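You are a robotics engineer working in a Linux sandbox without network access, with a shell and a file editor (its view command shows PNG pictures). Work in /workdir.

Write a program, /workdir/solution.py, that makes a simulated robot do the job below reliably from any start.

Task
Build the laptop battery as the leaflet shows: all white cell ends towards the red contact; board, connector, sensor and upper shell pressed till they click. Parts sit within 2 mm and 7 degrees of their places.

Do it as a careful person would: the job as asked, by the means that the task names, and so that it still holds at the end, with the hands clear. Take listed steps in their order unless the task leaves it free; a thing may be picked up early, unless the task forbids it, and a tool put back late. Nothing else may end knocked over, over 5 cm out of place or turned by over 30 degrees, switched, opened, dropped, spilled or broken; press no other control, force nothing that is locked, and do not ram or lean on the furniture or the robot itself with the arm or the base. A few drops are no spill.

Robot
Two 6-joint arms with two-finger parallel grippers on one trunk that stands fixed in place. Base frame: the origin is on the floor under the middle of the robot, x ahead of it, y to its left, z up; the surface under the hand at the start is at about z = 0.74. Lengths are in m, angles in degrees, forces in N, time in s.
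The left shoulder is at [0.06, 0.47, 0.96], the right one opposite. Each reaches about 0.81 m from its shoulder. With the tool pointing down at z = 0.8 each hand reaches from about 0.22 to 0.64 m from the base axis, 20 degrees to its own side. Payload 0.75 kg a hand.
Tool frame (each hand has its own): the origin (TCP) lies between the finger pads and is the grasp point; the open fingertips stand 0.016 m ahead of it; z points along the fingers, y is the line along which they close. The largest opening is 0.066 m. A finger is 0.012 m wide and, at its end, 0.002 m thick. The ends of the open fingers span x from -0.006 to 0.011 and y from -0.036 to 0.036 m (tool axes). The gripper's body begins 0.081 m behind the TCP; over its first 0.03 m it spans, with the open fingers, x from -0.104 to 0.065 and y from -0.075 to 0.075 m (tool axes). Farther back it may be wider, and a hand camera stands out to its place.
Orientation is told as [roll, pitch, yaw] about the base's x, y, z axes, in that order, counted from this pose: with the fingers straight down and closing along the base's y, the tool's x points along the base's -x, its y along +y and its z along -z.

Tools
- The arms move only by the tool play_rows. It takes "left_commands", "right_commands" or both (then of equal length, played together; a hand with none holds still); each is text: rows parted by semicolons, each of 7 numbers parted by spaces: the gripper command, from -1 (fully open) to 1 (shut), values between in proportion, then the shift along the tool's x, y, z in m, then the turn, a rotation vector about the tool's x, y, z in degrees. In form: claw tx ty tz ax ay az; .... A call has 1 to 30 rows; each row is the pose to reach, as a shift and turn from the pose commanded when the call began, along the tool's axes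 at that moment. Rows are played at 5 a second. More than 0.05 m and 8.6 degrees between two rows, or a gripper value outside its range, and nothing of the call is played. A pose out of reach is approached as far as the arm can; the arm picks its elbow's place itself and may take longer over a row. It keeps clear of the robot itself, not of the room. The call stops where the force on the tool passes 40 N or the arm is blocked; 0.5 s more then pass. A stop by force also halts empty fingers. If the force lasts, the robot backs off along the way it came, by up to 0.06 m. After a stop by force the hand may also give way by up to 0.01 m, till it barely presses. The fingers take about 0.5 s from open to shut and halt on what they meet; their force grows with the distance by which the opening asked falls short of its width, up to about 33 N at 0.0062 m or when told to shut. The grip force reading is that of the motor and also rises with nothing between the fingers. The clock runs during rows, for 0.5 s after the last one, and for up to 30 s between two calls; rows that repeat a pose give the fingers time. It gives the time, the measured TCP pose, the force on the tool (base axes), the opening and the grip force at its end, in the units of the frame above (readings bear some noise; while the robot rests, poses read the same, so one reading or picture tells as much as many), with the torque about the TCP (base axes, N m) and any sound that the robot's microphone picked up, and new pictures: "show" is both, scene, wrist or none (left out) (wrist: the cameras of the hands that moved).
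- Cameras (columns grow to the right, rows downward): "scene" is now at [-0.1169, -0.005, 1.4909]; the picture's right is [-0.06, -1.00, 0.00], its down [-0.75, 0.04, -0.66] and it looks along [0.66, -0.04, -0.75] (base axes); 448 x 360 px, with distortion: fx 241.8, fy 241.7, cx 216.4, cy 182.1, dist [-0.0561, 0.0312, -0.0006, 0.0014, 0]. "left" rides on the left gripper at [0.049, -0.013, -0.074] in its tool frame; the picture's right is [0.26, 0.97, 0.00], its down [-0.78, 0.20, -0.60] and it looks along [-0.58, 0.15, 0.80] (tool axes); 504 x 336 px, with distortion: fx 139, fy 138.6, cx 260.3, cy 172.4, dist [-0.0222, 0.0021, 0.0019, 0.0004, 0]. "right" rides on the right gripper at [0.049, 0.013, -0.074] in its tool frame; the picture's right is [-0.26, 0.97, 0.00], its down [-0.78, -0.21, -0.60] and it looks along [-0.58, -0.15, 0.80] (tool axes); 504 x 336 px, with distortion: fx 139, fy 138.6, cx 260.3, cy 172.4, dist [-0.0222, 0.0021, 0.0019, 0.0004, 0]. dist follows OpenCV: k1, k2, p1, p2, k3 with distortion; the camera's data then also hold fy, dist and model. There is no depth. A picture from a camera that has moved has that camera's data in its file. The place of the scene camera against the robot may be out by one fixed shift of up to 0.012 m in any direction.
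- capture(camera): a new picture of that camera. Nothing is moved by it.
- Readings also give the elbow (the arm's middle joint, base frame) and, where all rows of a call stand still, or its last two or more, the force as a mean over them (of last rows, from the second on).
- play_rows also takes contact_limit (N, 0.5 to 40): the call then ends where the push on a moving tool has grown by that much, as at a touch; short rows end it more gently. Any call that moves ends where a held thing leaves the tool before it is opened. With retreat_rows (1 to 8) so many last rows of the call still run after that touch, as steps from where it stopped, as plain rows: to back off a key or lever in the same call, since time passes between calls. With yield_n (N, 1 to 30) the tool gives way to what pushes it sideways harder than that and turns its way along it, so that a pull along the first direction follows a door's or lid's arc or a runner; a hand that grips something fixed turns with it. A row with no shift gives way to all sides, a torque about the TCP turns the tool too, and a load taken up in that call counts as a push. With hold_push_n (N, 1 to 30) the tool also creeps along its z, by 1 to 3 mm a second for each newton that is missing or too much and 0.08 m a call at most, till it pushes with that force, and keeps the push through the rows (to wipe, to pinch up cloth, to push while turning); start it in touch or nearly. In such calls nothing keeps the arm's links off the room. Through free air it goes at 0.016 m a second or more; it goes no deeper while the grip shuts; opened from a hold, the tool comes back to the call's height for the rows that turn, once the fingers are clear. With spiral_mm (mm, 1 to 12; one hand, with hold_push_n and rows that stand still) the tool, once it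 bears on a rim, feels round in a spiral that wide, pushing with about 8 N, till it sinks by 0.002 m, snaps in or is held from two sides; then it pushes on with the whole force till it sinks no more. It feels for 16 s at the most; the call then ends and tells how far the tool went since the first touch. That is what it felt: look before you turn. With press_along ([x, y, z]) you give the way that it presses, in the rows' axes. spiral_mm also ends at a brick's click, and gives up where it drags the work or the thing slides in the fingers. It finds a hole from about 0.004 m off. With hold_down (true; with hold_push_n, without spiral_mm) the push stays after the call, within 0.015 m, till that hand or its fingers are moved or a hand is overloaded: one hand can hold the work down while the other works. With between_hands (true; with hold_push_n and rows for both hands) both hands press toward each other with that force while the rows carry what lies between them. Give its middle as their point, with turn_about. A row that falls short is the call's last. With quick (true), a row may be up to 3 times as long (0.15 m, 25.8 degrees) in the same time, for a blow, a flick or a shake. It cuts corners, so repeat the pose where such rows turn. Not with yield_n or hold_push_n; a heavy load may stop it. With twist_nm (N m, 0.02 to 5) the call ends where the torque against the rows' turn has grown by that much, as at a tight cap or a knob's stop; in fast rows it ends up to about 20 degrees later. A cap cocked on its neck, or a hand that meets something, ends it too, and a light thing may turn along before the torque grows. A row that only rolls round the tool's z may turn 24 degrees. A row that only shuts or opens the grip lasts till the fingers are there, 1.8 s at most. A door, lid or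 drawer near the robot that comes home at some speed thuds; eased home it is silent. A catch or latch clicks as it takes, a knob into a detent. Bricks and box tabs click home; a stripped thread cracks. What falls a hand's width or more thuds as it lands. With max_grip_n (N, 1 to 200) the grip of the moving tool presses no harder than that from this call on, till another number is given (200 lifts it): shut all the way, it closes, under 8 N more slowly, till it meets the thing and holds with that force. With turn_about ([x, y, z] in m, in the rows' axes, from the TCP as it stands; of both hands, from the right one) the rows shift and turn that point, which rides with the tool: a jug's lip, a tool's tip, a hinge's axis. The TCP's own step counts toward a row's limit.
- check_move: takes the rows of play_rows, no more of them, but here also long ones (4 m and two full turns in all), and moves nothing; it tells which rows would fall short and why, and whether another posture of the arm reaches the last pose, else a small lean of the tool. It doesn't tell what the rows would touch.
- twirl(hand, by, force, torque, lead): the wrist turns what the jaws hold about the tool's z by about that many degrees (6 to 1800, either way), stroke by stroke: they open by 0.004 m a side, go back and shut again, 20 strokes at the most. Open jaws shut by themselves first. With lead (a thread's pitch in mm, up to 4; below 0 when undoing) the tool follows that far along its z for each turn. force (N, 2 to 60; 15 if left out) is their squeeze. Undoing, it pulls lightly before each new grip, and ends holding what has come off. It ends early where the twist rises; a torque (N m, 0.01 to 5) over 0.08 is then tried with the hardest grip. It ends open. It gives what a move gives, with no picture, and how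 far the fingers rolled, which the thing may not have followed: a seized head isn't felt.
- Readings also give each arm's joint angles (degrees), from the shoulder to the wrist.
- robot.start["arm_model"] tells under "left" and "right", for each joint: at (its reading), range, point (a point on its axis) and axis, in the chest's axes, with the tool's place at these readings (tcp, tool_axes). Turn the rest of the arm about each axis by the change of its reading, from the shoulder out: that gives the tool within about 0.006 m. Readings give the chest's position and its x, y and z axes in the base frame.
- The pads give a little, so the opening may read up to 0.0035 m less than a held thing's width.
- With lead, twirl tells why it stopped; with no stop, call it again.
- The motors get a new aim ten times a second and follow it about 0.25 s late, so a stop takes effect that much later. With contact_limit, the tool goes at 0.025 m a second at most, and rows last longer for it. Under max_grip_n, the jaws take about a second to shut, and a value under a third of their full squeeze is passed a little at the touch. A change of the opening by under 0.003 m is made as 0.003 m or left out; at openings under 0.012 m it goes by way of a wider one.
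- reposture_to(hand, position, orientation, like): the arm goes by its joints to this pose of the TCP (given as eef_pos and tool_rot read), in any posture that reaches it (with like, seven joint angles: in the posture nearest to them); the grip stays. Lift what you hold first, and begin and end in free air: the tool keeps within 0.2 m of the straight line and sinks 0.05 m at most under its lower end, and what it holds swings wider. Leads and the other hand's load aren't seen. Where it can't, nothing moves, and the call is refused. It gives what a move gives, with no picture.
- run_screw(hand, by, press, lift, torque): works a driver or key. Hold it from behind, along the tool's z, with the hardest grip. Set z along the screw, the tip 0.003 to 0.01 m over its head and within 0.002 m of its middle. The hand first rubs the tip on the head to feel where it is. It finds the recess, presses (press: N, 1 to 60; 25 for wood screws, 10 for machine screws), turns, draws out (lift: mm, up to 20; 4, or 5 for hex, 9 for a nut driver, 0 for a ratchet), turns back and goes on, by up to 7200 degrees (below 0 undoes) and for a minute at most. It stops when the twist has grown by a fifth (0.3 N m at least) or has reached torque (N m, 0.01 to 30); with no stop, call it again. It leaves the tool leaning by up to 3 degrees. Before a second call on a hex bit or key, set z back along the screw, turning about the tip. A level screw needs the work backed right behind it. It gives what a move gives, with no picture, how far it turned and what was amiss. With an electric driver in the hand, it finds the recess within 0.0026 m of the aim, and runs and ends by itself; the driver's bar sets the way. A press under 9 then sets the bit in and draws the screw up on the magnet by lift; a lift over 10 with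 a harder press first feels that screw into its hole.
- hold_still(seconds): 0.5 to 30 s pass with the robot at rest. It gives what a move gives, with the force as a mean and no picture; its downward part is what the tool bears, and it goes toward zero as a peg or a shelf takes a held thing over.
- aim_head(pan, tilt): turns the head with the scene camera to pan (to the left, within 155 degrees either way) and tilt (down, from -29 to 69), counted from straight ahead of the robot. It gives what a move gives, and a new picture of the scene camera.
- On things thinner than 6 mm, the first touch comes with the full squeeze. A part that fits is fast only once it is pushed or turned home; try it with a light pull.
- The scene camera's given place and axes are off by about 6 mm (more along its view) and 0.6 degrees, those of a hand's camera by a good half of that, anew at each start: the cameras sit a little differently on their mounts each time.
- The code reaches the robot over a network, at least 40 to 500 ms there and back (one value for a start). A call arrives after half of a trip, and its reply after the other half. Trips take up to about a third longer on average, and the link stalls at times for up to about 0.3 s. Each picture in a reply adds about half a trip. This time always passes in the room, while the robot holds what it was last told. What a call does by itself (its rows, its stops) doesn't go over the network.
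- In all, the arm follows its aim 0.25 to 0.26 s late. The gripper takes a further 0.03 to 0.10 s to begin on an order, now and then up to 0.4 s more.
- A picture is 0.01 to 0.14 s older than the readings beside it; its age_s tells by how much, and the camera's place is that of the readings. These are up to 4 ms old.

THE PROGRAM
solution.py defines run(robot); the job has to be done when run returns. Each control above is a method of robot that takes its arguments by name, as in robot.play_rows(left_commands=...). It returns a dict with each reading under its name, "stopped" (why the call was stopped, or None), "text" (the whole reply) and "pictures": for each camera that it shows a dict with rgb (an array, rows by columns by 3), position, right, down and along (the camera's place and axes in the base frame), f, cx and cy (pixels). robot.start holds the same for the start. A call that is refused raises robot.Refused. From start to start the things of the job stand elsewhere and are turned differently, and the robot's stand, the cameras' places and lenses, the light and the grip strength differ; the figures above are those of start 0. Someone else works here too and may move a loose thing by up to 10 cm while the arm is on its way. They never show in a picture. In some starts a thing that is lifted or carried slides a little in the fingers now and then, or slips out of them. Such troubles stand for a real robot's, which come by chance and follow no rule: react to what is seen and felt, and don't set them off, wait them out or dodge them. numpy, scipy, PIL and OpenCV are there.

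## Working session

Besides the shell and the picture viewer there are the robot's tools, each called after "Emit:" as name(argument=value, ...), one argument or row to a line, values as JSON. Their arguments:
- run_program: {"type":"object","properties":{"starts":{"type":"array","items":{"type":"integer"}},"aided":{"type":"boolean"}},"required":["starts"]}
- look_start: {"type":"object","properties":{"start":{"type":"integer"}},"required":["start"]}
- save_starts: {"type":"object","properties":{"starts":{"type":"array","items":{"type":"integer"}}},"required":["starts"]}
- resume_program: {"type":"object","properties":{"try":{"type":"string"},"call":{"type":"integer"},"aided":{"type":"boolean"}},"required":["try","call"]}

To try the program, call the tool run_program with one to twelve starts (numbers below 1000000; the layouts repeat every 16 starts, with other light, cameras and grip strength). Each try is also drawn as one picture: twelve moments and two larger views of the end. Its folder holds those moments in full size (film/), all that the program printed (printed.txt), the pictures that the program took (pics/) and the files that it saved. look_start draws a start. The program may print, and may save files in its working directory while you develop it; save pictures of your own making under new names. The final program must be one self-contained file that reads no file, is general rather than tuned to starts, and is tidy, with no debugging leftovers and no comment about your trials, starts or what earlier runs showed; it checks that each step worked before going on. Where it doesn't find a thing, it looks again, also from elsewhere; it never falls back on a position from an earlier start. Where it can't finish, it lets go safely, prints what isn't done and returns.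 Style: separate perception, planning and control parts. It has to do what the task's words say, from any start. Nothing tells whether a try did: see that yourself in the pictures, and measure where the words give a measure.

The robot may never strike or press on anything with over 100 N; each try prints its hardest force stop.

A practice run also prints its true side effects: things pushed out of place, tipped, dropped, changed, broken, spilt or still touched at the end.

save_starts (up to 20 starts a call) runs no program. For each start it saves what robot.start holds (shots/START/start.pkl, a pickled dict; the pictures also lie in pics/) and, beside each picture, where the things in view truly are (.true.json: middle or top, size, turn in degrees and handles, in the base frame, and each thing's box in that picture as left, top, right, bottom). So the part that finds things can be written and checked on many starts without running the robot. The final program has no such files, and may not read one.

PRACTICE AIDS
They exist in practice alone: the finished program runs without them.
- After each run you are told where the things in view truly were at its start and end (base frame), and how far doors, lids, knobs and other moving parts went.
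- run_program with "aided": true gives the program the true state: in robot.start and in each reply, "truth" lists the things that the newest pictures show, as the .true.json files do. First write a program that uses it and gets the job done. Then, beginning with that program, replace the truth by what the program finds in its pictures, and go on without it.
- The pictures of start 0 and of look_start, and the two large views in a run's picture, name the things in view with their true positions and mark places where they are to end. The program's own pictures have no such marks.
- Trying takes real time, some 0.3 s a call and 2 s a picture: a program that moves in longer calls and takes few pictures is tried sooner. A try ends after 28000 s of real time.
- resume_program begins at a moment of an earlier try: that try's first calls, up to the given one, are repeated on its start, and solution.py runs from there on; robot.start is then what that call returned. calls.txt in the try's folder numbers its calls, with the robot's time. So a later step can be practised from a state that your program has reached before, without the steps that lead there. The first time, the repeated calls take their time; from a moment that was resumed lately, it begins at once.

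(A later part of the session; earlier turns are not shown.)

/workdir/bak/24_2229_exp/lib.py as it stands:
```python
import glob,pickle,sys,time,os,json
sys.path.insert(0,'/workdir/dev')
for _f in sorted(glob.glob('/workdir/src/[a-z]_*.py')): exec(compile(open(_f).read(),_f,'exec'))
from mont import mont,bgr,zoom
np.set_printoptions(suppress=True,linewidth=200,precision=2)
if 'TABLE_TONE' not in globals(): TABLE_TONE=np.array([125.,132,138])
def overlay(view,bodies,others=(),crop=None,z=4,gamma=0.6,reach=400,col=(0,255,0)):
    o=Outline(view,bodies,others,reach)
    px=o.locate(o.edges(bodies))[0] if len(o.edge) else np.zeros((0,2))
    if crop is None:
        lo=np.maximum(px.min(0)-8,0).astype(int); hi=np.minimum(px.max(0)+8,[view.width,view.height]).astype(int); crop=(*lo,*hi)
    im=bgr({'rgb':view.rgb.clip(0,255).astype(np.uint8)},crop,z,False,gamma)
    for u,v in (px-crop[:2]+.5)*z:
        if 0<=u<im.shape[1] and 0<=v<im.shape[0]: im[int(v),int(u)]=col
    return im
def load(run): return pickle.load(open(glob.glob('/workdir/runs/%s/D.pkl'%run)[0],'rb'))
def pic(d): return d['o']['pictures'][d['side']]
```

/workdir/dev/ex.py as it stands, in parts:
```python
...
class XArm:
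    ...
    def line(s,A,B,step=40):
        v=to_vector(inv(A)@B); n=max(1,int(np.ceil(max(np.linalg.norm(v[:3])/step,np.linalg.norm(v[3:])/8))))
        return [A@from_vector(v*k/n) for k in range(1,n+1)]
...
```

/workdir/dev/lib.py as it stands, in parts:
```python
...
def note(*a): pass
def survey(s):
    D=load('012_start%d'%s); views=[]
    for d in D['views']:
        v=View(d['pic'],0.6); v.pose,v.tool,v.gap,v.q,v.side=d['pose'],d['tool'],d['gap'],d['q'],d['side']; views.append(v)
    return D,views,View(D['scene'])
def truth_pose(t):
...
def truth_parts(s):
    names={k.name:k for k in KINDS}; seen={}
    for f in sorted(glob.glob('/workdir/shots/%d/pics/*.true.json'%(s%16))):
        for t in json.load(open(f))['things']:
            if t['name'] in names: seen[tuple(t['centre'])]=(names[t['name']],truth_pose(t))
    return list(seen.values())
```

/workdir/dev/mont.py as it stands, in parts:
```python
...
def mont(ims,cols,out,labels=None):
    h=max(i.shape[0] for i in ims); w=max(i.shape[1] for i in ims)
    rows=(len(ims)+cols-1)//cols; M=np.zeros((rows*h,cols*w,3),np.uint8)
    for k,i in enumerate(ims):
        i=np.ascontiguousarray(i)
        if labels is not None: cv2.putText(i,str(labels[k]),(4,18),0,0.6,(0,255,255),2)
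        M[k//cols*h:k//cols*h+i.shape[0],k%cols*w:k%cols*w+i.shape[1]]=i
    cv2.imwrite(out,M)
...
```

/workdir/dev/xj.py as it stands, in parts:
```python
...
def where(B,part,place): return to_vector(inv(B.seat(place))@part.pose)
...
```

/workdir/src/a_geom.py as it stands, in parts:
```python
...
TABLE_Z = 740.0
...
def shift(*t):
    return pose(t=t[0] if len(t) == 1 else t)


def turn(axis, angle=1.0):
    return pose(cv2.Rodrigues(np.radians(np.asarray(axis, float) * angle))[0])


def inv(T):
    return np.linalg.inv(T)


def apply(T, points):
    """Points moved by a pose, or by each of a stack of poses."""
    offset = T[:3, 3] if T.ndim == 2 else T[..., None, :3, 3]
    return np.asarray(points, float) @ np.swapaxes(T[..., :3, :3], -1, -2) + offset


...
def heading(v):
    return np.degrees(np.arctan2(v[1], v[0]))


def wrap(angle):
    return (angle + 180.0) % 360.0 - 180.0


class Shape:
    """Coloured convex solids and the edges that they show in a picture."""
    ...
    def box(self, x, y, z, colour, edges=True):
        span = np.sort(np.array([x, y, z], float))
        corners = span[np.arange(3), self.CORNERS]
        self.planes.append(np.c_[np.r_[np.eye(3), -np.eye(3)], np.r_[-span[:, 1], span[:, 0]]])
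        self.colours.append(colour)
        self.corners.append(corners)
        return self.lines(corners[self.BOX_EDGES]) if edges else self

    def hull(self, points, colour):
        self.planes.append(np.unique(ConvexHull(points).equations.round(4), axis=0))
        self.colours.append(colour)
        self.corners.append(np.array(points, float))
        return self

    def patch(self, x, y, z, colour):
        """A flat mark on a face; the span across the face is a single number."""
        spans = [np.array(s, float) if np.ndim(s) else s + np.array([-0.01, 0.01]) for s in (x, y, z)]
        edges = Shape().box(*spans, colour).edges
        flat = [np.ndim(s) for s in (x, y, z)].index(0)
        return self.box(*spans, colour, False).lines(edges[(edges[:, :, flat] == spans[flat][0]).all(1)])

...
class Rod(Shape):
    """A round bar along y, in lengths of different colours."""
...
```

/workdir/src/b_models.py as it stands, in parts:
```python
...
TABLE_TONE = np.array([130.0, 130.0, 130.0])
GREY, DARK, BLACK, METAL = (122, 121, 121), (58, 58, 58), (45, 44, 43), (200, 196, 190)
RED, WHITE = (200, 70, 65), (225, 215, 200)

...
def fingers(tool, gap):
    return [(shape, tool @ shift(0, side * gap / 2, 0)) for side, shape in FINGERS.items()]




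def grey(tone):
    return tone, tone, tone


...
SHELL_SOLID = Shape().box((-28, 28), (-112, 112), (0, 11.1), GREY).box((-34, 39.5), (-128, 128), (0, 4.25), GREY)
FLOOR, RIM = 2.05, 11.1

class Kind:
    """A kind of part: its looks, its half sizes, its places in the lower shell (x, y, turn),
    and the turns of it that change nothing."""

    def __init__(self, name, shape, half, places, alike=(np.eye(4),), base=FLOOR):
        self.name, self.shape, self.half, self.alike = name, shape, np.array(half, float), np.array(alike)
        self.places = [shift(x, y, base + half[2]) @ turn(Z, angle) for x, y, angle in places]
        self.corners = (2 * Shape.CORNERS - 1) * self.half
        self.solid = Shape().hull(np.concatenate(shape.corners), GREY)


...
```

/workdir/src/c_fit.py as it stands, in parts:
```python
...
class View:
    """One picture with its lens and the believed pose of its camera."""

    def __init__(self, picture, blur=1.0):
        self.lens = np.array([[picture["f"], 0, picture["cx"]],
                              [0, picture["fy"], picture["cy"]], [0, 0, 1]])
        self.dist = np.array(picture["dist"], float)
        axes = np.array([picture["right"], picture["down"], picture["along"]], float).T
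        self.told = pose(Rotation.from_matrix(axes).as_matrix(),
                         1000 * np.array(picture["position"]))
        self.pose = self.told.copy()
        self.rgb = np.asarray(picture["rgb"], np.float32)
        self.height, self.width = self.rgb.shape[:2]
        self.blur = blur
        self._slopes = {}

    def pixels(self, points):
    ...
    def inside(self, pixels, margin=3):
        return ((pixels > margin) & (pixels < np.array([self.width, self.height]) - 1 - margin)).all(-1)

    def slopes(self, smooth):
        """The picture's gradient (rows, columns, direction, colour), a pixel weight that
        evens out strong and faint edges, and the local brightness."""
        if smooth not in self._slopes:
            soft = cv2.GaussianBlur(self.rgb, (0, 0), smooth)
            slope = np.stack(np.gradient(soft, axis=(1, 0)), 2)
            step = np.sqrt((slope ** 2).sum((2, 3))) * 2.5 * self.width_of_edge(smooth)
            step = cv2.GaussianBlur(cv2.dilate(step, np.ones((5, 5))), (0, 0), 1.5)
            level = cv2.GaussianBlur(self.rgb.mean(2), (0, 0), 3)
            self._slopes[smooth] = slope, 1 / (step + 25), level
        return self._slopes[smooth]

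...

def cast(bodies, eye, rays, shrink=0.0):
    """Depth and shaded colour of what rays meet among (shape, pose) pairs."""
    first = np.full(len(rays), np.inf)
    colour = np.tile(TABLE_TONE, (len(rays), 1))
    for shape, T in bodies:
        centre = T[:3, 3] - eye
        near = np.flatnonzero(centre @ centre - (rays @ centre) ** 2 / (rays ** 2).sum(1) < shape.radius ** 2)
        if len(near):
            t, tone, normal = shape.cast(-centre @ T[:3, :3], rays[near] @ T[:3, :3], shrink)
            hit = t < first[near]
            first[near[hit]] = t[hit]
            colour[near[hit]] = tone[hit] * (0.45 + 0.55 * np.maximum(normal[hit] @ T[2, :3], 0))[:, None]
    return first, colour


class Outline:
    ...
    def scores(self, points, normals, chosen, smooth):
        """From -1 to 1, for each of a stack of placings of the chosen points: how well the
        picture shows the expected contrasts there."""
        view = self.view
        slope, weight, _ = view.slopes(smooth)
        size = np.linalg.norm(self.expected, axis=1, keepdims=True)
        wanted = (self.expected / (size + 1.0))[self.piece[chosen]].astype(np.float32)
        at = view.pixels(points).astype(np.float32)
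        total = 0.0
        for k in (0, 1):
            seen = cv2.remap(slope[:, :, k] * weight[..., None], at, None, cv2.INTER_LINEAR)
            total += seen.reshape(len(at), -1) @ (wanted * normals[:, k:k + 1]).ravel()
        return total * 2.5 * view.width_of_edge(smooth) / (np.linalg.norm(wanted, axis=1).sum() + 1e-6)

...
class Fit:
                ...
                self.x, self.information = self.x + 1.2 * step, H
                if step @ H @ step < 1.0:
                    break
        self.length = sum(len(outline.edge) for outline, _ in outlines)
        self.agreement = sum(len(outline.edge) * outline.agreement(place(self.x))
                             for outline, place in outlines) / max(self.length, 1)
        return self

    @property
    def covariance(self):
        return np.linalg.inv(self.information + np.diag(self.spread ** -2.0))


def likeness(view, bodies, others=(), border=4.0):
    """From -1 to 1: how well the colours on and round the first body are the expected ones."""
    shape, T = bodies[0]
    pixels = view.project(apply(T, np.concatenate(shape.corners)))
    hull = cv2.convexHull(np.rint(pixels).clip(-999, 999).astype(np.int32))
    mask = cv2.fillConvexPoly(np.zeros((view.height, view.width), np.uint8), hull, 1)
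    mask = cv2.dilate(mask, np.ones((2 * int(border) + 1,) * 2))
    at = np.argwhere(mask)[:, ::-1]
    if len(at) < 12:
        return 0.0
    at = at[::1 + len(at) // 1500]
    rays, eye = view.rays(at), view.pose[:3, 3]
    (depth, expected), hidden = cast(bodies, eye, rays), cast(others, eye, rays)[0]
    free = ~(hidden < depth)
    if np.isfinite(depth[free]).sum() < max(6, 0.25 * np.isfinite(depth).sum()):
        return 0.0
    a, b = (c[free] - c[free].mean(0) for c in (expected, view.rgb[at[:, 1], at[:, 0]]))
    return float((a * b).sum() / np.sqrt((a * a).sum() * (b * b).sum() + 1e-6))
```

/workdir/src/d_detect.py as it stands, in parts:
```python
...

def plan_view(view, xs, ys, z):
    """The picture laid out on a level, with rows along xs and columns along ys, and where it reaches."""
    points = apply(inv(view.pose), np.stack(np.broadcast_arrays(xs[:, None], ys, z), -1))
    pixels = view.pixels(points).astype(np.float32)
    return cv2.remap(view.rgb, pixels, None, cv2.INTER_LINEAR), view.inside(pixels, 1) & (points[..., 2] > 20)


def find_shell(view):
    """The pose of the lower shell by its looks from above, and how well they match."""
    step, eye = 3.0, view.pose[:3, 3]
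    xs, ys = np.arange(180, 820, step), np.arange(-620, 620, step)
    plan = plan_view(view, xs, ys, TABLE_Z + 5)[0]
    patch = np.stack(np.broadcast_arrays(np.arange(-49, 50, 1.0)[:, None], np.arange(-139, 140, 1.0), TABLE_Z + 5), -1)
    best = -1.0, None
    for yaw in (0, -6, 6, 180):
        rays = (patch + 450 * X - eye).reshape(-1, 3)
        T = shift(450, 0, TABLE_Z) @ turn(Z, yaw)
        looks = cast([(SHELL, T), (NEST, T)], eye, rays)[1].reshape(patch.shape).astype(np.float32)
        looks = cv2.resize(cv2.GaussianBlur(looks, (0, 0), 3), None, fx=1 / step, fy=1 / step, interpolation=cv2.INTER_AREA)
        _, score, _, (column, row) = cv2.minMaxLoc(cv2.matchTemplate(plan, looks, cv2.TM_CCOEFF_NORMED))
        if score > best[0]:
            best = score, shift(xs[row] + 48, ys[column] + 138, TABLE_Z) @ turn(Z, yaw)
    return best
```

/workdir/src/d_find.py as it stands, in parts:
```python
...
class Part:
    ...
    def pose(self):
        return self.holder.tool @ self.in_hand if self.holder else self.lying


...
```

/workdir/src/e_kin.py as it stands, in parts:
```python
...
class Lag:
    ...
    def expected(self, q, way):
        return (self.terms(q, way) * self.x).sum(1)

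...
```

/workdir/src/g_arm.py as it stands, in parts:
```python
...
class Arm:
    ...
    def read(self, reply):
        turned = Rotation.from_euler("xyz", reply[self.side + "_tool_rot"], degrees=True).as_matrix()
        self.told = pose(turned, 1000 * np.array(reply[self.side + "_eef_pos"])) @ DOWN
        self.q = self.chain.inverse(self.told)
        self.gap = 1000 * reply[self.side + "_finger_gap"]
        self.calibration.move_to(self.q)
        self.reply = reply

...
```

View /workdir/v/a.png

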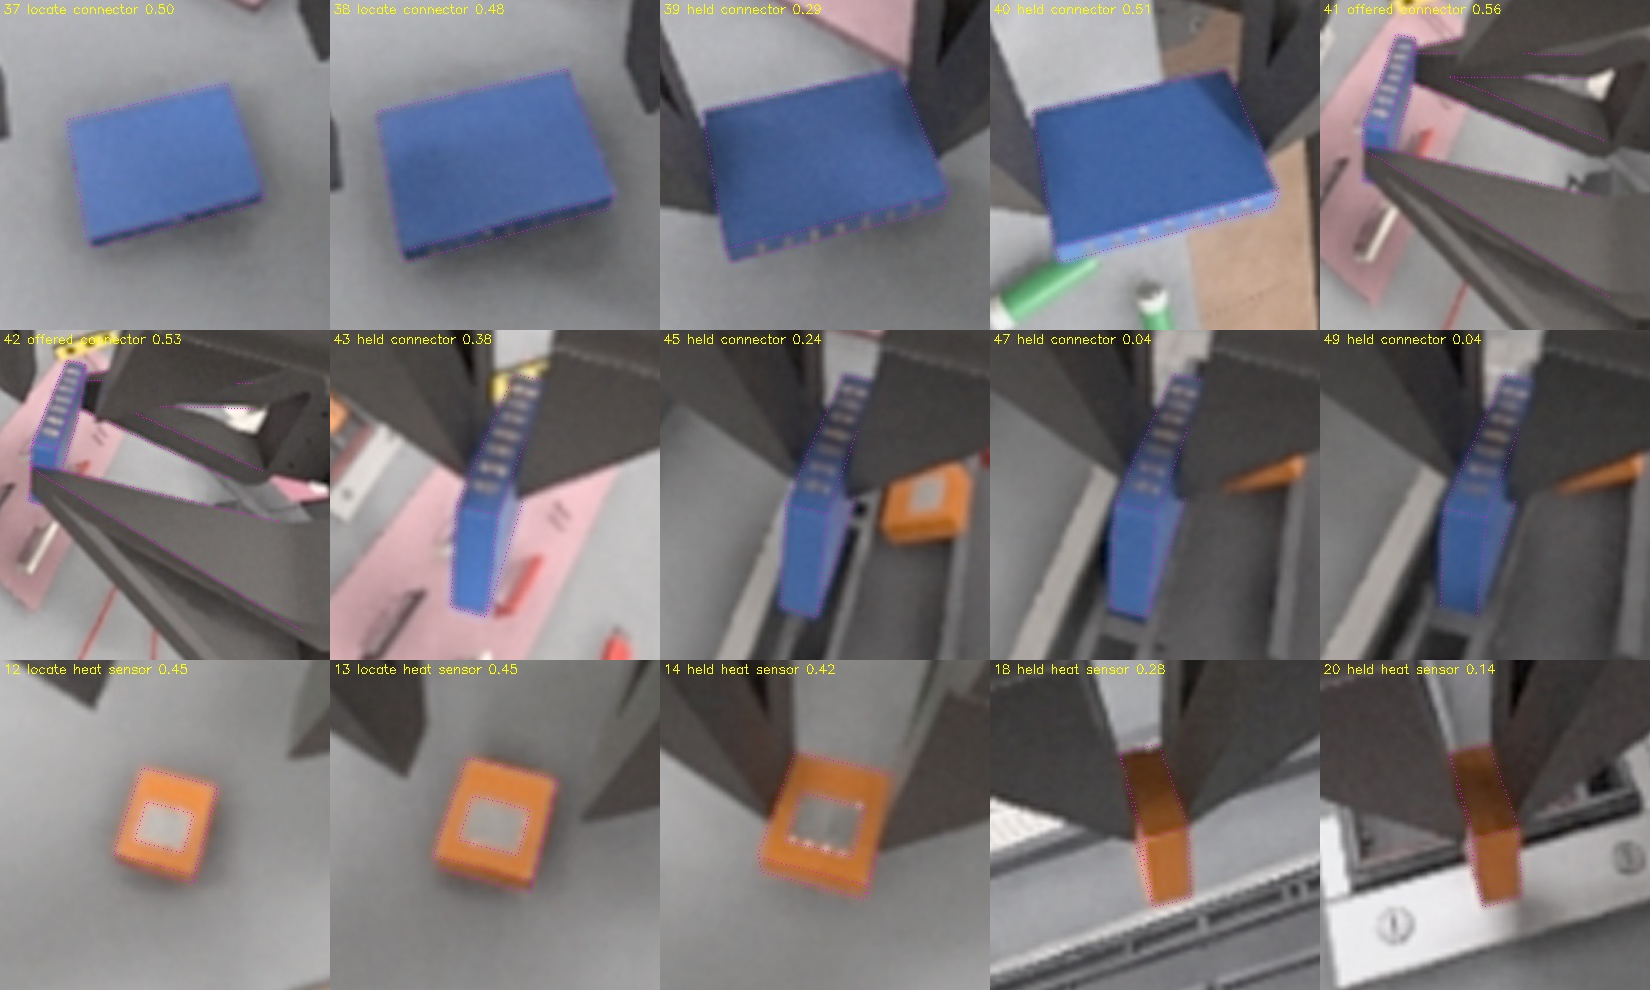

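```bash
cd /workdir; python3 - <<'E'
s=open('src/b_models.py').read()
i=s.index('class Kind:')
s=s[:i].replace("FINGERS.items()]\n\n\n\n\ndef grey","FINGERS.items()]\n\n\ndef grey")+'''UPRIGHT, FACE_UP, FACE_DOWN = np.eye(4), turn(Y, 90), turn(Y, -90)


def turned(*rests, step=180):
    return [turn(Z, angle) @ rest for rest in rests for angle in range(0, 360, step)]


class Kind:
    """A kind of part: its looks, its half sizes and its places in the lower shell (x, y, turn).
    Its mark is what shows of it from afar: a colour, and the middle, height, width and length
    of a patch of it. Rests are the ways in which it may lie along that patch, and alike are
    the turns of it that change nothing."""

    def __init__(self, name, shape, half, places, mark, rests, alike=(np.eye(4),), base=FLOOR):
        self.name, self.shape, self.half = name, shape, np.array(half, float)
        self.places = [shift(x, y, base + half[2]) @ turn(Z, angle) for x, y, angle in places]
        self.mark, self.rests, self.alike = mark, np.array(rests), np.array(alike)
        self.corners = (2 * Shape.CORNERS - 1) * self.half
        self.solid = Shape().hull(np.concatenate(shape.corners), GREY)


def contact(name, colour, places):
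    shape = Shape().box((-2, 2), (-20, 20), (-9, 9), colour)
    for k in (-1, 1):
        shape.patch(2 * k, (-16.8, 16.8), (-6.8, 5.3), 0.4 * np.array(colour) + 85)
    return Kind(name, shape, (2, 20, 9), [(-4.6, y, 90) for y in places], (colour, (0, 0, 0), 20, 8, 40),
                [UPRIGHT] + turned(FACE_UP), (np.eye(4), turn(Z, 180)))


def board_shape():
    shape = Shape().box((-2, 2), (-50, 50), (-4.5, 9), YELLOW).box((-3, 3), (-50, 50), (-9, -4.5), grey(68))
    for y in (-32, 0, 32):
        shape.patch(-2, (y - 7, y + 7), (-2.7, 5.8), grey(78))
    return shape


def connector_shape():
    shape = Shape().box((-3, 3), (-17, 17), (-12, 12), BLUE)
    for y in 4.1 * np.arange(-3, 4):
        shape.box((-2, 2), (y - 0.8, y + 0.8), (12, 12.02), (200, 180, 130), False)
    return shape


def sensor_shape():
    return Shape().box((-3, 3), (-8, 8), (-9, 9), ORANGE).patch(-3, (-4.9, 4.9), (-2.4, 5.6), (190, 185, 180))


def lid_shape():
    shape = Shape().box((-28, 28), (-112, 112), (-7.5, 7.5), grey(114))
    return shape.patch((-20.05, 14.15), (-25.4, 95.15), 7.5, LABEL).patch((17.8, 25.3), (-72.4, -37.7), 7.5, BLACK)


MINUS = contact("minus contact", grey(50), [105])
BRIDGE = contact("bridge contact", WHITE, [35, -35])
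PLUS = contact("plus contact", RED, [-105])
BOARD = Kind("control board", board_shape(), (2, 50, 9), [(21.5, 51.0, 0)], (YELLOW, (0, 0, 2), 7, 14, 100),
             turned(FACE_UP, FACE_DOWN))
CONNECTOR = Kind("connector", connector_shape(), (3, 17, 12), [(21.5, -55.05, 0)], (BLUE, (0, 0, 0), 7, 24, 34),
                 turned(FACE_UP))
SENSOR = Kind("heat sensor", sensor_shape(), (3, 8, 9), [(21.5, -91.1, 0)], (ORANGE, (0, 0, 0), 7, 18, 18),
              turned(FACE_UP, step=90) + turned(FACE_DOWN, step=90)[:2])
CELL = Kind("battery cell", Rod(9, (-32.5, -23.7, 32.5), (WHITE, GREEN)), (9, 32.5, 9),
            [(x, y, 0) for x in (6.35, -15.55) for y in (70, 0, -70)], (GREEN, (0, 4.4, 0), 11, 18, 56),
            turned(UPRIGHT), [turn(Y, angle) for angle in range(0, 360, 10)])
LID = Kind("upper shell", lid_shape(), (28, 112, 7.5), [(0, 0, 0)], (LABEL, (-3, 35, 7.5), 15, 34, 120),
           turned(UPRIGHT), base=9.0)
CONTACTS = MINUS, BRIDGE, PLUS
KINDS = *CONTACTS, BOARD, CONNECTOR, SENSOR, CELL, LID
'''
s=s.replace('RED, WHITE = (200, 70, 65), (225, 215, 200)','''RED, WHITE, LABEL, PINK = (190, 72, 68), (222, 217, 206), (230, 230, 225), (185, 125, 140)
YELLOW, BLUE, ORANGE, GREEN = (205, 177, 55), (75, 115, 192), (225, 132, 65), (68, 156, 91)''')
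open('src/b_models.py','w').write(s)

s=open('src/c_fit.py').read()
s=s[:s.index('def likeness')].rstrip()+'\n'
s=s.replace('''    def __init__(self, picture, blur=1.0):''','''    BLUR = 0.6

    def __init__(self, picture, gain=1.0):''')
s=s.replace('''        self.rgb = np.asarray(picture["rgb"], np.float32)''','''        self.rgb = np.asarray(picture["rgb"], np.float32) * np.float32(gain)''')
s=s.replace('''        self.blur = blur
        self._slopes = {}
''','''        self.arm = self.q = self.tool = self.gap = None
''')
a=s.index('    def slopes(self'); b=s.index('def cast(bodies')
s=s[:a]+'''    @property
    def hand(self):
        """The fingers that stand in the picture."""
        return [] if self.tool is None else fingers(self.tool, self.gap)

    @functools.lru_cache(maxsize=8)
    def slopes(self, smooth):
        """The picture's gradient (rows, columns, direction, colour), a pixel weight that
        evens out strong and faint edges, and the local brightness."""
        soft = cv2.GaussianBlur(self.rgb, (0, 0), smooth)
        slope = np.stack(np.gradient(soft, axis=(1, 0)), 2)
        step = np.sqrt((slope ** 2).sum((2, 3))) * np.float32(2.5 * self.width_of_edge(smooth))
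        step = cv2.GaussianBlur(cv2.dilate(step, np.ones((5, 5))), (0, 0), 1.5)
        return slope, 1 / (step + 25), cv2.GaussianBlur(self.rgb.mean(2), (0, 0), 3)

    def width_of_edge(self, smooth):
        return np.sqrt(self.BLUR ** 2 + smooth ** 2 + 1 / 3)


'''+s[b:]
s=s.replace('''        size = np.linalg.norm(self.expected, axis=1, keepdims=True)
        wanted = (self.expected / (size + 1.0))[self.piece[chosen]].astype(np.float32)
''','''        wanted = 3 * self.expected - 2 * self.expected.mean(1, keepdims=True)
        wanted = (wanted / (np.linalg.norm(wanted, axis=1, keepdims=True) + 1))[self.piece[chosen]].astype(np.float32)
''')
s=s.replace('''        picture shows the expected contrasts there."""''','''        picture shows the expected contrasts there. Hue counts for more than shade."""''')
open('src/c_fit.py','w').write(s)

s=open('src/d_detect.py').read()
s=s.replace('''def plan_view(view, xs, ys, z):
    """The picture laid out on a level, with rows along xs and columns along ys, and where it reaches."""
    points = apply(inv(view.pose), np.stack(np.broadcast_arrays(xs[:, None], ys, z), -1))
    pixels = view.pixels(points).astype(np.float32)
    return cv2.remap(view.rgb, pixels, None, cv2.INTER_LINEAR), view.inside(pixels, 1) & (points[..., 2] > 20)
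''','''def level(xs, ys, z):
    return np.stack(np.broadcast_arrays(xs[:, None], ys, z), -1)


def sample(view, image, points):
    """What an image that goes with the view holds at a grid of points; zero outside it."""
    points = apply(inv(view.pose), points)
    pixels = np.where(points[..., 2:] > 0.3 * np.abs(points).max(-1, keepdims=True), view.pixels(points), -9)
    return cv2.remap(image, pixels.astype(np.float32), None, cv2.INTER_LINEAR)


def tones(rgb):
    """Two colour ratios and, with less weight, the brightness."""
    logs = np.log(np.asarray(rgb, np.float32) + 12)
    return np.stack([logs[..., 0] - logs[..., 1], logs[..., 2] - logs[..., 1], 0.5 * logs.mean(-1)], -1)


def nearness(seen, colour):
    """From 0 to 1: how near tones are to a colour, told against the colour of the table."""
    own = tones(colour)
    width = 0.4 * np.linalg.norm(own - tones(TABLE_TONE))
    return np.exp(-((seen - own) ** 2).sum(-1) / (2 * width ** 2)).astype(np.float32)


def table_gain(view, shell):
    """The factors that give the table round the shell its usual colour."""
    colours = sample(view, view.rgb, apply(shell, level(np.arange(-170, 170, 5.0), np.arange(-420, 280, 5.0), 0.0)))
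    colours = colours[colours.mean(-1) > 70]
    return TABLE_TONE / np.median(colours, 0) if len(colours) > 300 else np.ones(3)


def likeness(view, body, others=(), slack=0.0):
    """How much a body, shifted by up to `slack` mm, brings the expected tones nearer to the
    picture: as a sum over pixels and as a share. None where too little of it shows."""
    shape, T = body
    corners = apply(inv(view.pose) @ T, np.concatenate(shape.corners))
    pixels = view.pixels(corners)
    if corners[:, 2].min() < 20 or view.inside(pixels).mean() < 0.5:
        return None
    step = np.ptp(pixels, axis=0).max() // 90 + 1
    pad = int(round(slack * view.lens[0, 0] / corners[:, 2].mean() / step))
    low = np.floor(pixels.min(0) - 4 * step)
    size = np.ceil((pixels.max(0) - low) / step + 4).astype(int)
    grid = low + step * (np.stack(np.meshgrid(*map(np.arange, 2 * size)), -1) / 2 - 0.25)
    rays, eye, fine = view.rays(grid), view.pose[:3, 3], grid.shape[:2]
    (depth, colour), (behind, backdrop) = cast([body], eye, rays), cast(others, eye, rays)
    shown = (depth < behind) & view.inside(grid, 0).ravel()
    if shown.sum() < max(24, 0.3 * np.isfinite(depth).sum()):
        return None
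    window = cv2.warpAffine(cv2.GaussianBlur(view.rgb, (0, 0), 0.4 * step) if step > 1 else view.rgb,
                            np.c_[step * np.eye(2), low - step * pad], tuple(size + 2 * pad),
                            flags=cv2.WARP_INVERSE_MAP | cv2.INTER_LINEAR, borderMode=cv2.BORDER_REPLICATE)

    def coarse(values):
        values = cv2.GaussianBlur(np.float32(values).reshape(*fine, -1), (0, 0), 1.5)
        return cv2.resize(values, tuple(size), interpolation=cv2.INTER_AREA)

    near = cv2.dilate(coarse(shown), np.ones((5, 5))) > 0.2
    bare = near & (coarse(np.isfinite(depth) | np.isfinite(behind)) < 0.05)
    if bare.any():
        backdrop[np.isinf(behind)] = np.median(window[pad:pad + size[1], pad:pad + size[0]][bare], 0)
    with_it, without = (tones(coarse(c))[near] for c in (np.where(shown[:, None], colour, backdrop), backdrop))
    seen = np.lib.stride_tricks.sliding_window_view(tones(window), with_it.shape[:0] + near.shape + (3,))[:, :, 0]
    seen = seen[:, :, near].reshape(-1, *with_it.shape)
    misfit, plain = (((seen - expected) ** 2).sum((1, 2)) for expected in (with_it, without))
    best = (plain - misfit).argmax()
    return (plain[best] - misfit[best]) * step ** 2, 1 - misfit[best] / plain[best]
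''')
s=s.replace("plan = plan_view(view, xs, ys, TABLE_Z + 5)[0]","plan = sample(view, view.rgb, level(xs, ys, TABLE_Z + 5))")
s=s.replace("patch = np.stack(np.broadcast_arrays(np.arange(-49, 50, 1.0)[:, None], np.arange(-139, 140, 1.0), TABLE_Z + 5), -1)","patch = level(np.arange(-49, 50, 1.0), np.arange(-139, 140, 1.0), TABLE_Z + 5)")
s=s.replace("with_it.shape[:0] + near.shape + (3,)","near.shape + (3,)")
s+='''

class Survey:
    """Wide pictures of the table from many places, taken together."""

    STEP = 2.5
    XS, YS = np.arange(200, 800, STEP), np.arange(-600, 600, STEP)

    def __init__(self, views, known):
        self.views, self.known = views, known
        self.open = [self.open_pixels(view, view.hand + known) for view in views]

    @staticmethod
    def open_pixels(view, bodies):
        """1 where a picture shows none of the bodies."""
        grid = np.stack(np.meshgrid(np.arange(1, view.width, 3), np.arange(1, view.height, 3)), -1)
        free = np.isinf(cast(bodies, view.pose[:3, 3], view.rays(grid))[0]).reshape(grid.shape[:2])
        return cv2.resize(cv2.erode(np.float32(free), np.ones((3, 3))), (view.width, view.height))

    def sharpness(self, view, points):
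        """Pixels for each square mm of table at these points."""
        rays = points - view.pose[:3, 3]
        return view.lens[0, 0] ** 2 * np.abs(rays[..., 2]) / np.linalg.norm(rays, axis=-1) ** 3

    def marks(self, kind, count):
        """The likeliest places of a kind's mark, as poses."""
        colour, _, height, width, length = kind.mark
        points, total, weight = level(self.XS, self.YS, TABLE_Z + height), 0.0, 0.01
        for view, free in zip(self.views, self.open):
            trust = np.minimum(self.sharpness(view, points), 0.15) * sample(view, free, points)
            total, weight = total + trust * sample(view, nearness(tones(view.rgb), colour), points), weight + trust
        plan, yaws, scores = np.float32(total / weight), np.arange(0, 180, 6), []
        span = np.arange(-int(length / 2 / self.STEP) - 8, int(length / 2 / self.STEP) + 9) * self.STEP
        for yaw in yaws:
            edge = (np.abs(apply(turn(Z, -yaw), level(span, span, 0.0))[..., :2]) - (width / 2, length / 2)).max(-1)
            inner, outer = np.clip(0.5 - edge / self.STEP, 0, 1), (edge > 2) & (edge < 9)
            scores.append(cv2.filter2D(plan, -1, np.float32(inner / inner.sum() - outer / outer.sum())))
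        best, yaw = np.max(scores, 0), yaws[np.argmax(scores, 0)]
        for _ in range(count):
            cell = np.unravel_index(best.argmax(), best.shape)
            mark = shift(points[cell]) @ turn(Z, yaw[cell])
            best[(np.abs(apply(inv(mark), points)[..., :2]) < (width / 2 + 6, length * 0.75)).all(-1)] = -1
            yield mark

    def judge(self, kind, mark):
        """The best pose of a part at a mark, and the share of the pictures' tones that it explains."""
        spot = mark[None, None, :3, 3]
        worth = [float((self.sharpness(view, spot) * sample(view, free, spot))[0, 0])
                 for view, free in zip(self.views, self.open)]
        views = [self.views[k] for k in np.argsort(worth)[::-1][:3] if worth[k] > 0]
        best = -1.0, mark
        for rest in kind.rests:
            T = mark @ rest @ shift(np.negative(kind.mark[1]))
            T[2, 3] = max(TABLE_Z + 1, min(T[2, 3], TABLE_Z + 6) - 0) if 0 else T[2, 3]
            T[2, 3] = TABLE_Z + 3 + np.abs(T[2, :3]) @ kind.half
            shares = [likeness(view, (kind.shape, T), view.hand + self.known, 6) for view in views]
            shares = [share[1] for share in shares if share]
            if shares and np.mean(shares) > best[0]:
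                best = np.mean(shares), T
        return best

    def find(self, kind, count):
        """Poses of up to so many parts of a kind."""
        found = sorted((self.judge(kind, mark) for mark in self.marks(kind, count + 5)), key=lambda f: -f[0])
        note("found", kind.name, [(round(s, 2), T[:2, 3].round().tolist()) for s, T in found[:count + 2]])  #dev
        return [T for share, T in found[:count] if share > 0.3]
'''
s=s.replace("            T[2, 3] = max(TABLE_Z + 1, min(T[2, 3], TABLE_Z + 6) - 0) if 0 else T[2, 3]\n","")
open('src/d_detect.py','w').write(s)
s=open('dev/lib.py').read()
s=s.replace("View(d['pic'],0.6)","View(d['pic'])")
s=s.replace("    return D,views,View(D['scene'])","""    S=View(D['scene']); S.rgb*=table_gain(S,D['shell'])
    for vs in(views[:9],views[9:]):
        g=np.median([table_gain(v,D['shell']) for v in vs[:4]],0)
        for v in vs: v.rgb*=g
    return D,views,S""")
s+='''
SHELL_AT=lambda s:np.array([448+50*(s%16 in(9,10,11)),[-40,60,-90,60,160,10,110,10,-40,-40,60,60,-40,-40,110,60][s%16],740.])
'''
open('dev/lib.py','w').write(s)
E
cat > dev/det1.py <<'E'
from lib import *
for s in map(int,sys.argv[1:]):
    D,V,S=survey(s); off=D['shell'][:3,3]-SHELL_AT(s); t=time.time()
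    sv=Survey(V+[S],[(SHELL_SOLID,D['shell'])]); tp=truth_parts(s); line=[]
    for k in KINDS:
        n=len(k.places); found=sorted((sv.judge(k,m) for m in sv.marks(k,n+5)),key=lambda f:-f[0]); good=[];bad=[];err=[]
        for kk,T in tp:
            if kk is not k: continue
            d=[np.linalg.norm((F[:3,3]-off-T[:3,3])[:2]) for _,F in found]; i=int(np.argmin(d))
            if d[i]>15: err.append('MISS'); continue
            good.append(i); F=found[i][1]; a=wrap(heading(F[:3,1])-heading(T[:3,1]))
            if k in CONTACTS: a=wrap(2*a)/2
            if d[i]>6 or (abs(a)>10 and k not in(CONNECTOR,SENSOR)) or F[2,2]*(k in CONTACTS)<.5*(k in CONTACTS) or F[2,0]>.5: err.append('%.0f/%.0f/%d'%(d[i],a,F[2,0]))
        line.append('%s %.2f>%.2f%s'%(k.name[:5],min([found[i][0] for i in good]+[9]),max(f[0] for i,f in enumerate(found) if i not in good),err or ''))
    print(s,'%.0fs'%(time.time()-t),' | '.join(line),flush=True)
E
(dev/py dev/det1.py 16 17 18 19 20 21 & dev/py dev/det1.py 22 23 24 25 26 27; wait)
```

```text
16 14s minus 0.36>0.28 | bridg 0.39>0.44 | plus  0.50>0.60 | contr 0.67>0.40 | conne 0.94>0.70 | heat  0.85>0.55['10/9/-1'] | batte 0.74>-0.05 | upper 9.00>0.60
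22 15s minus 9.00>0.41['MISS'] | bridg 9.00>0.55['MISS', 'MISS'] | plus  0.65>0.56 | contr 0.73>-0.09 | conne 0.93>0.64 | heat  0.80>0.74 | batte 0.80>0.20['8/-180/0', '9/180/0'] | upper 9.00>0.75
17 14s minus 0.40>0.41 | bridg 0.49>0.56['MISS'] | plus  0.71>0.57 | contr 0.67>-0.11 | conne 0.93>0.64 | heat  0.79>0.57 | batte 0.76>-0.84['6/-2/0'] | upper 9.00>0.71
23 15s minus 0.46>0.43 | bridg 0.57>0.37['MISS'] | plus  0.75>0.51 | contr 0.48>0.47 | conne 0.96>0.57 | heat  0.88>0.57 | batte 0.77>0.18['8/176/0', '8/-180/0'] | upper 9.00>0.80
18 14s minus 9.00>0.53['MISS'] | bridg 0.38>0.53 | plus  0.54>0.64 | contr 0.65>0.22['4/180/1'] | conne 0.96>0.30 | heat  0.73>0.53 | batte 0.03>0.81['9/-80/0', '12/178/0'] | upper 9.00>0.67
24 14s minus 0.35>0.29 | bridg 0.28>0.40 | plus  0.72>0.59 | contr 0.57>0.27 | conne 0.94>0.28 | heat  0.73>0.49 | batte 0.75>-0.54['7/179/0'] | upper 9.00>0.76
19 13s minus 0.39>0.45 | bridg 9.00>0.55['MISS', 'MISS'] | plus  0.69>0.58 | contr 0.77>-0.38['7/3/-1'] | conne 0.73>0.62 | heat  0.89>0.53 | batte 0.79>0.09['8/-178/0', '7/177/0'] | upper 9.00>0.72
25 14s minus 0.33>0.37 | bridg 0.53>0.38['MISS'] | plus  0.77>0.61 | contr 0.70>0.38 | conne 0.91>0.65 | heat  0.87>0.58 | batte 0.79>-0.07['10/-178/0', '4/-180/0'] | upper 9.00>0.68
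20 15s minus 0.48>0.29 | bridg 9.00>0.67['MISS', 'MISS'] | plus  0.54>0.38 | contr -1.00>-0.20['2/-178/0'] | conne 0.93>0.58 | heat  0.65>0.77 | batte 0.72>0.23['4/178/0'] | upper 9.00>0.49
26 13s minus 9.00>0.30['MISS'] | bridg 9.00>0.41['MISS', 'MISS'] | plus  0.77>0.53 | contr 0.80>-0.13 | conne 0.91>0.65 | heat  0.84>0.56 | batte 0.80>0.00 | upper 9.00>0.50
21 14s minus 0.55>0.40 | bridg 9.00>0.39['MISS', 'MISS'] | plus  0.70>0.60 | contr 0.21>-0.22 | conne 0.69>0.68 | heat  0.76>0.49 | batte 0.70>-0.14['12/179/0'] | upper 9.00>0.57
27 13s minus 9.00>0.42['MISS'] | bridg 0.37>0.35 | plus  0.68>0.53 | contr 0.75>-0.12 | conne 0.95>0.63 | heat  0.53>0.57 | batte 0.77>0.05['7/-6/0'] | upper 9.00>0.67
```

```bash
cd /workdir; sed -i 's/Kind("upper shell"/Kind("upper battery shell"/' src/b_models.py; cat > dev/t.py <<'E'
from lib import *
ims=[]
for s in (19,22,26):
    D,V,S=survey(s); sv=Survey(V+[S],[(SHELL_SOLID,D['shell'])]); c=D['shell'][1,3]
    xs,ys=np.arange(640,240,-1.),np.arange(c+60,c-420,-1.); pts=level(xs,ys,760.)
    W=[np.minimum(sv.sharpness(v,pts),.15)*sample(v,f,pts) for v,f in zip(sv.views,sv.open)]; w=sum(W)+.01
    ims.append((sum(a[...,None]*sample(v,v.rgb,pts) for a,v in zip(W,sv.views))/w[...,None]).clip(0,255).astype(np.uint8)[:,:,::-1])
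    m=[sum(a*sample(v,nearness(tones(v.rgb),col),pts) for a,v in zip(W,sv.views))/w for col in(WHITE,grey(50),RED)]
    ims.append((np.stack(m,-1)*400).clip(0,255).astype(np.uint8))
    ims.append(sample(S,S.rgb,pts).clip(0,255).astype(np.uint8)[:,:,::-1])
    ims.append(sample(V[12],V[12].rgb,pts).clip(0,255).astype(np.uint8)[:,:,::-1])
mont(ims,4,'v/a.png')
E
dev/py dev/t.py
```

```text
(no output)
```

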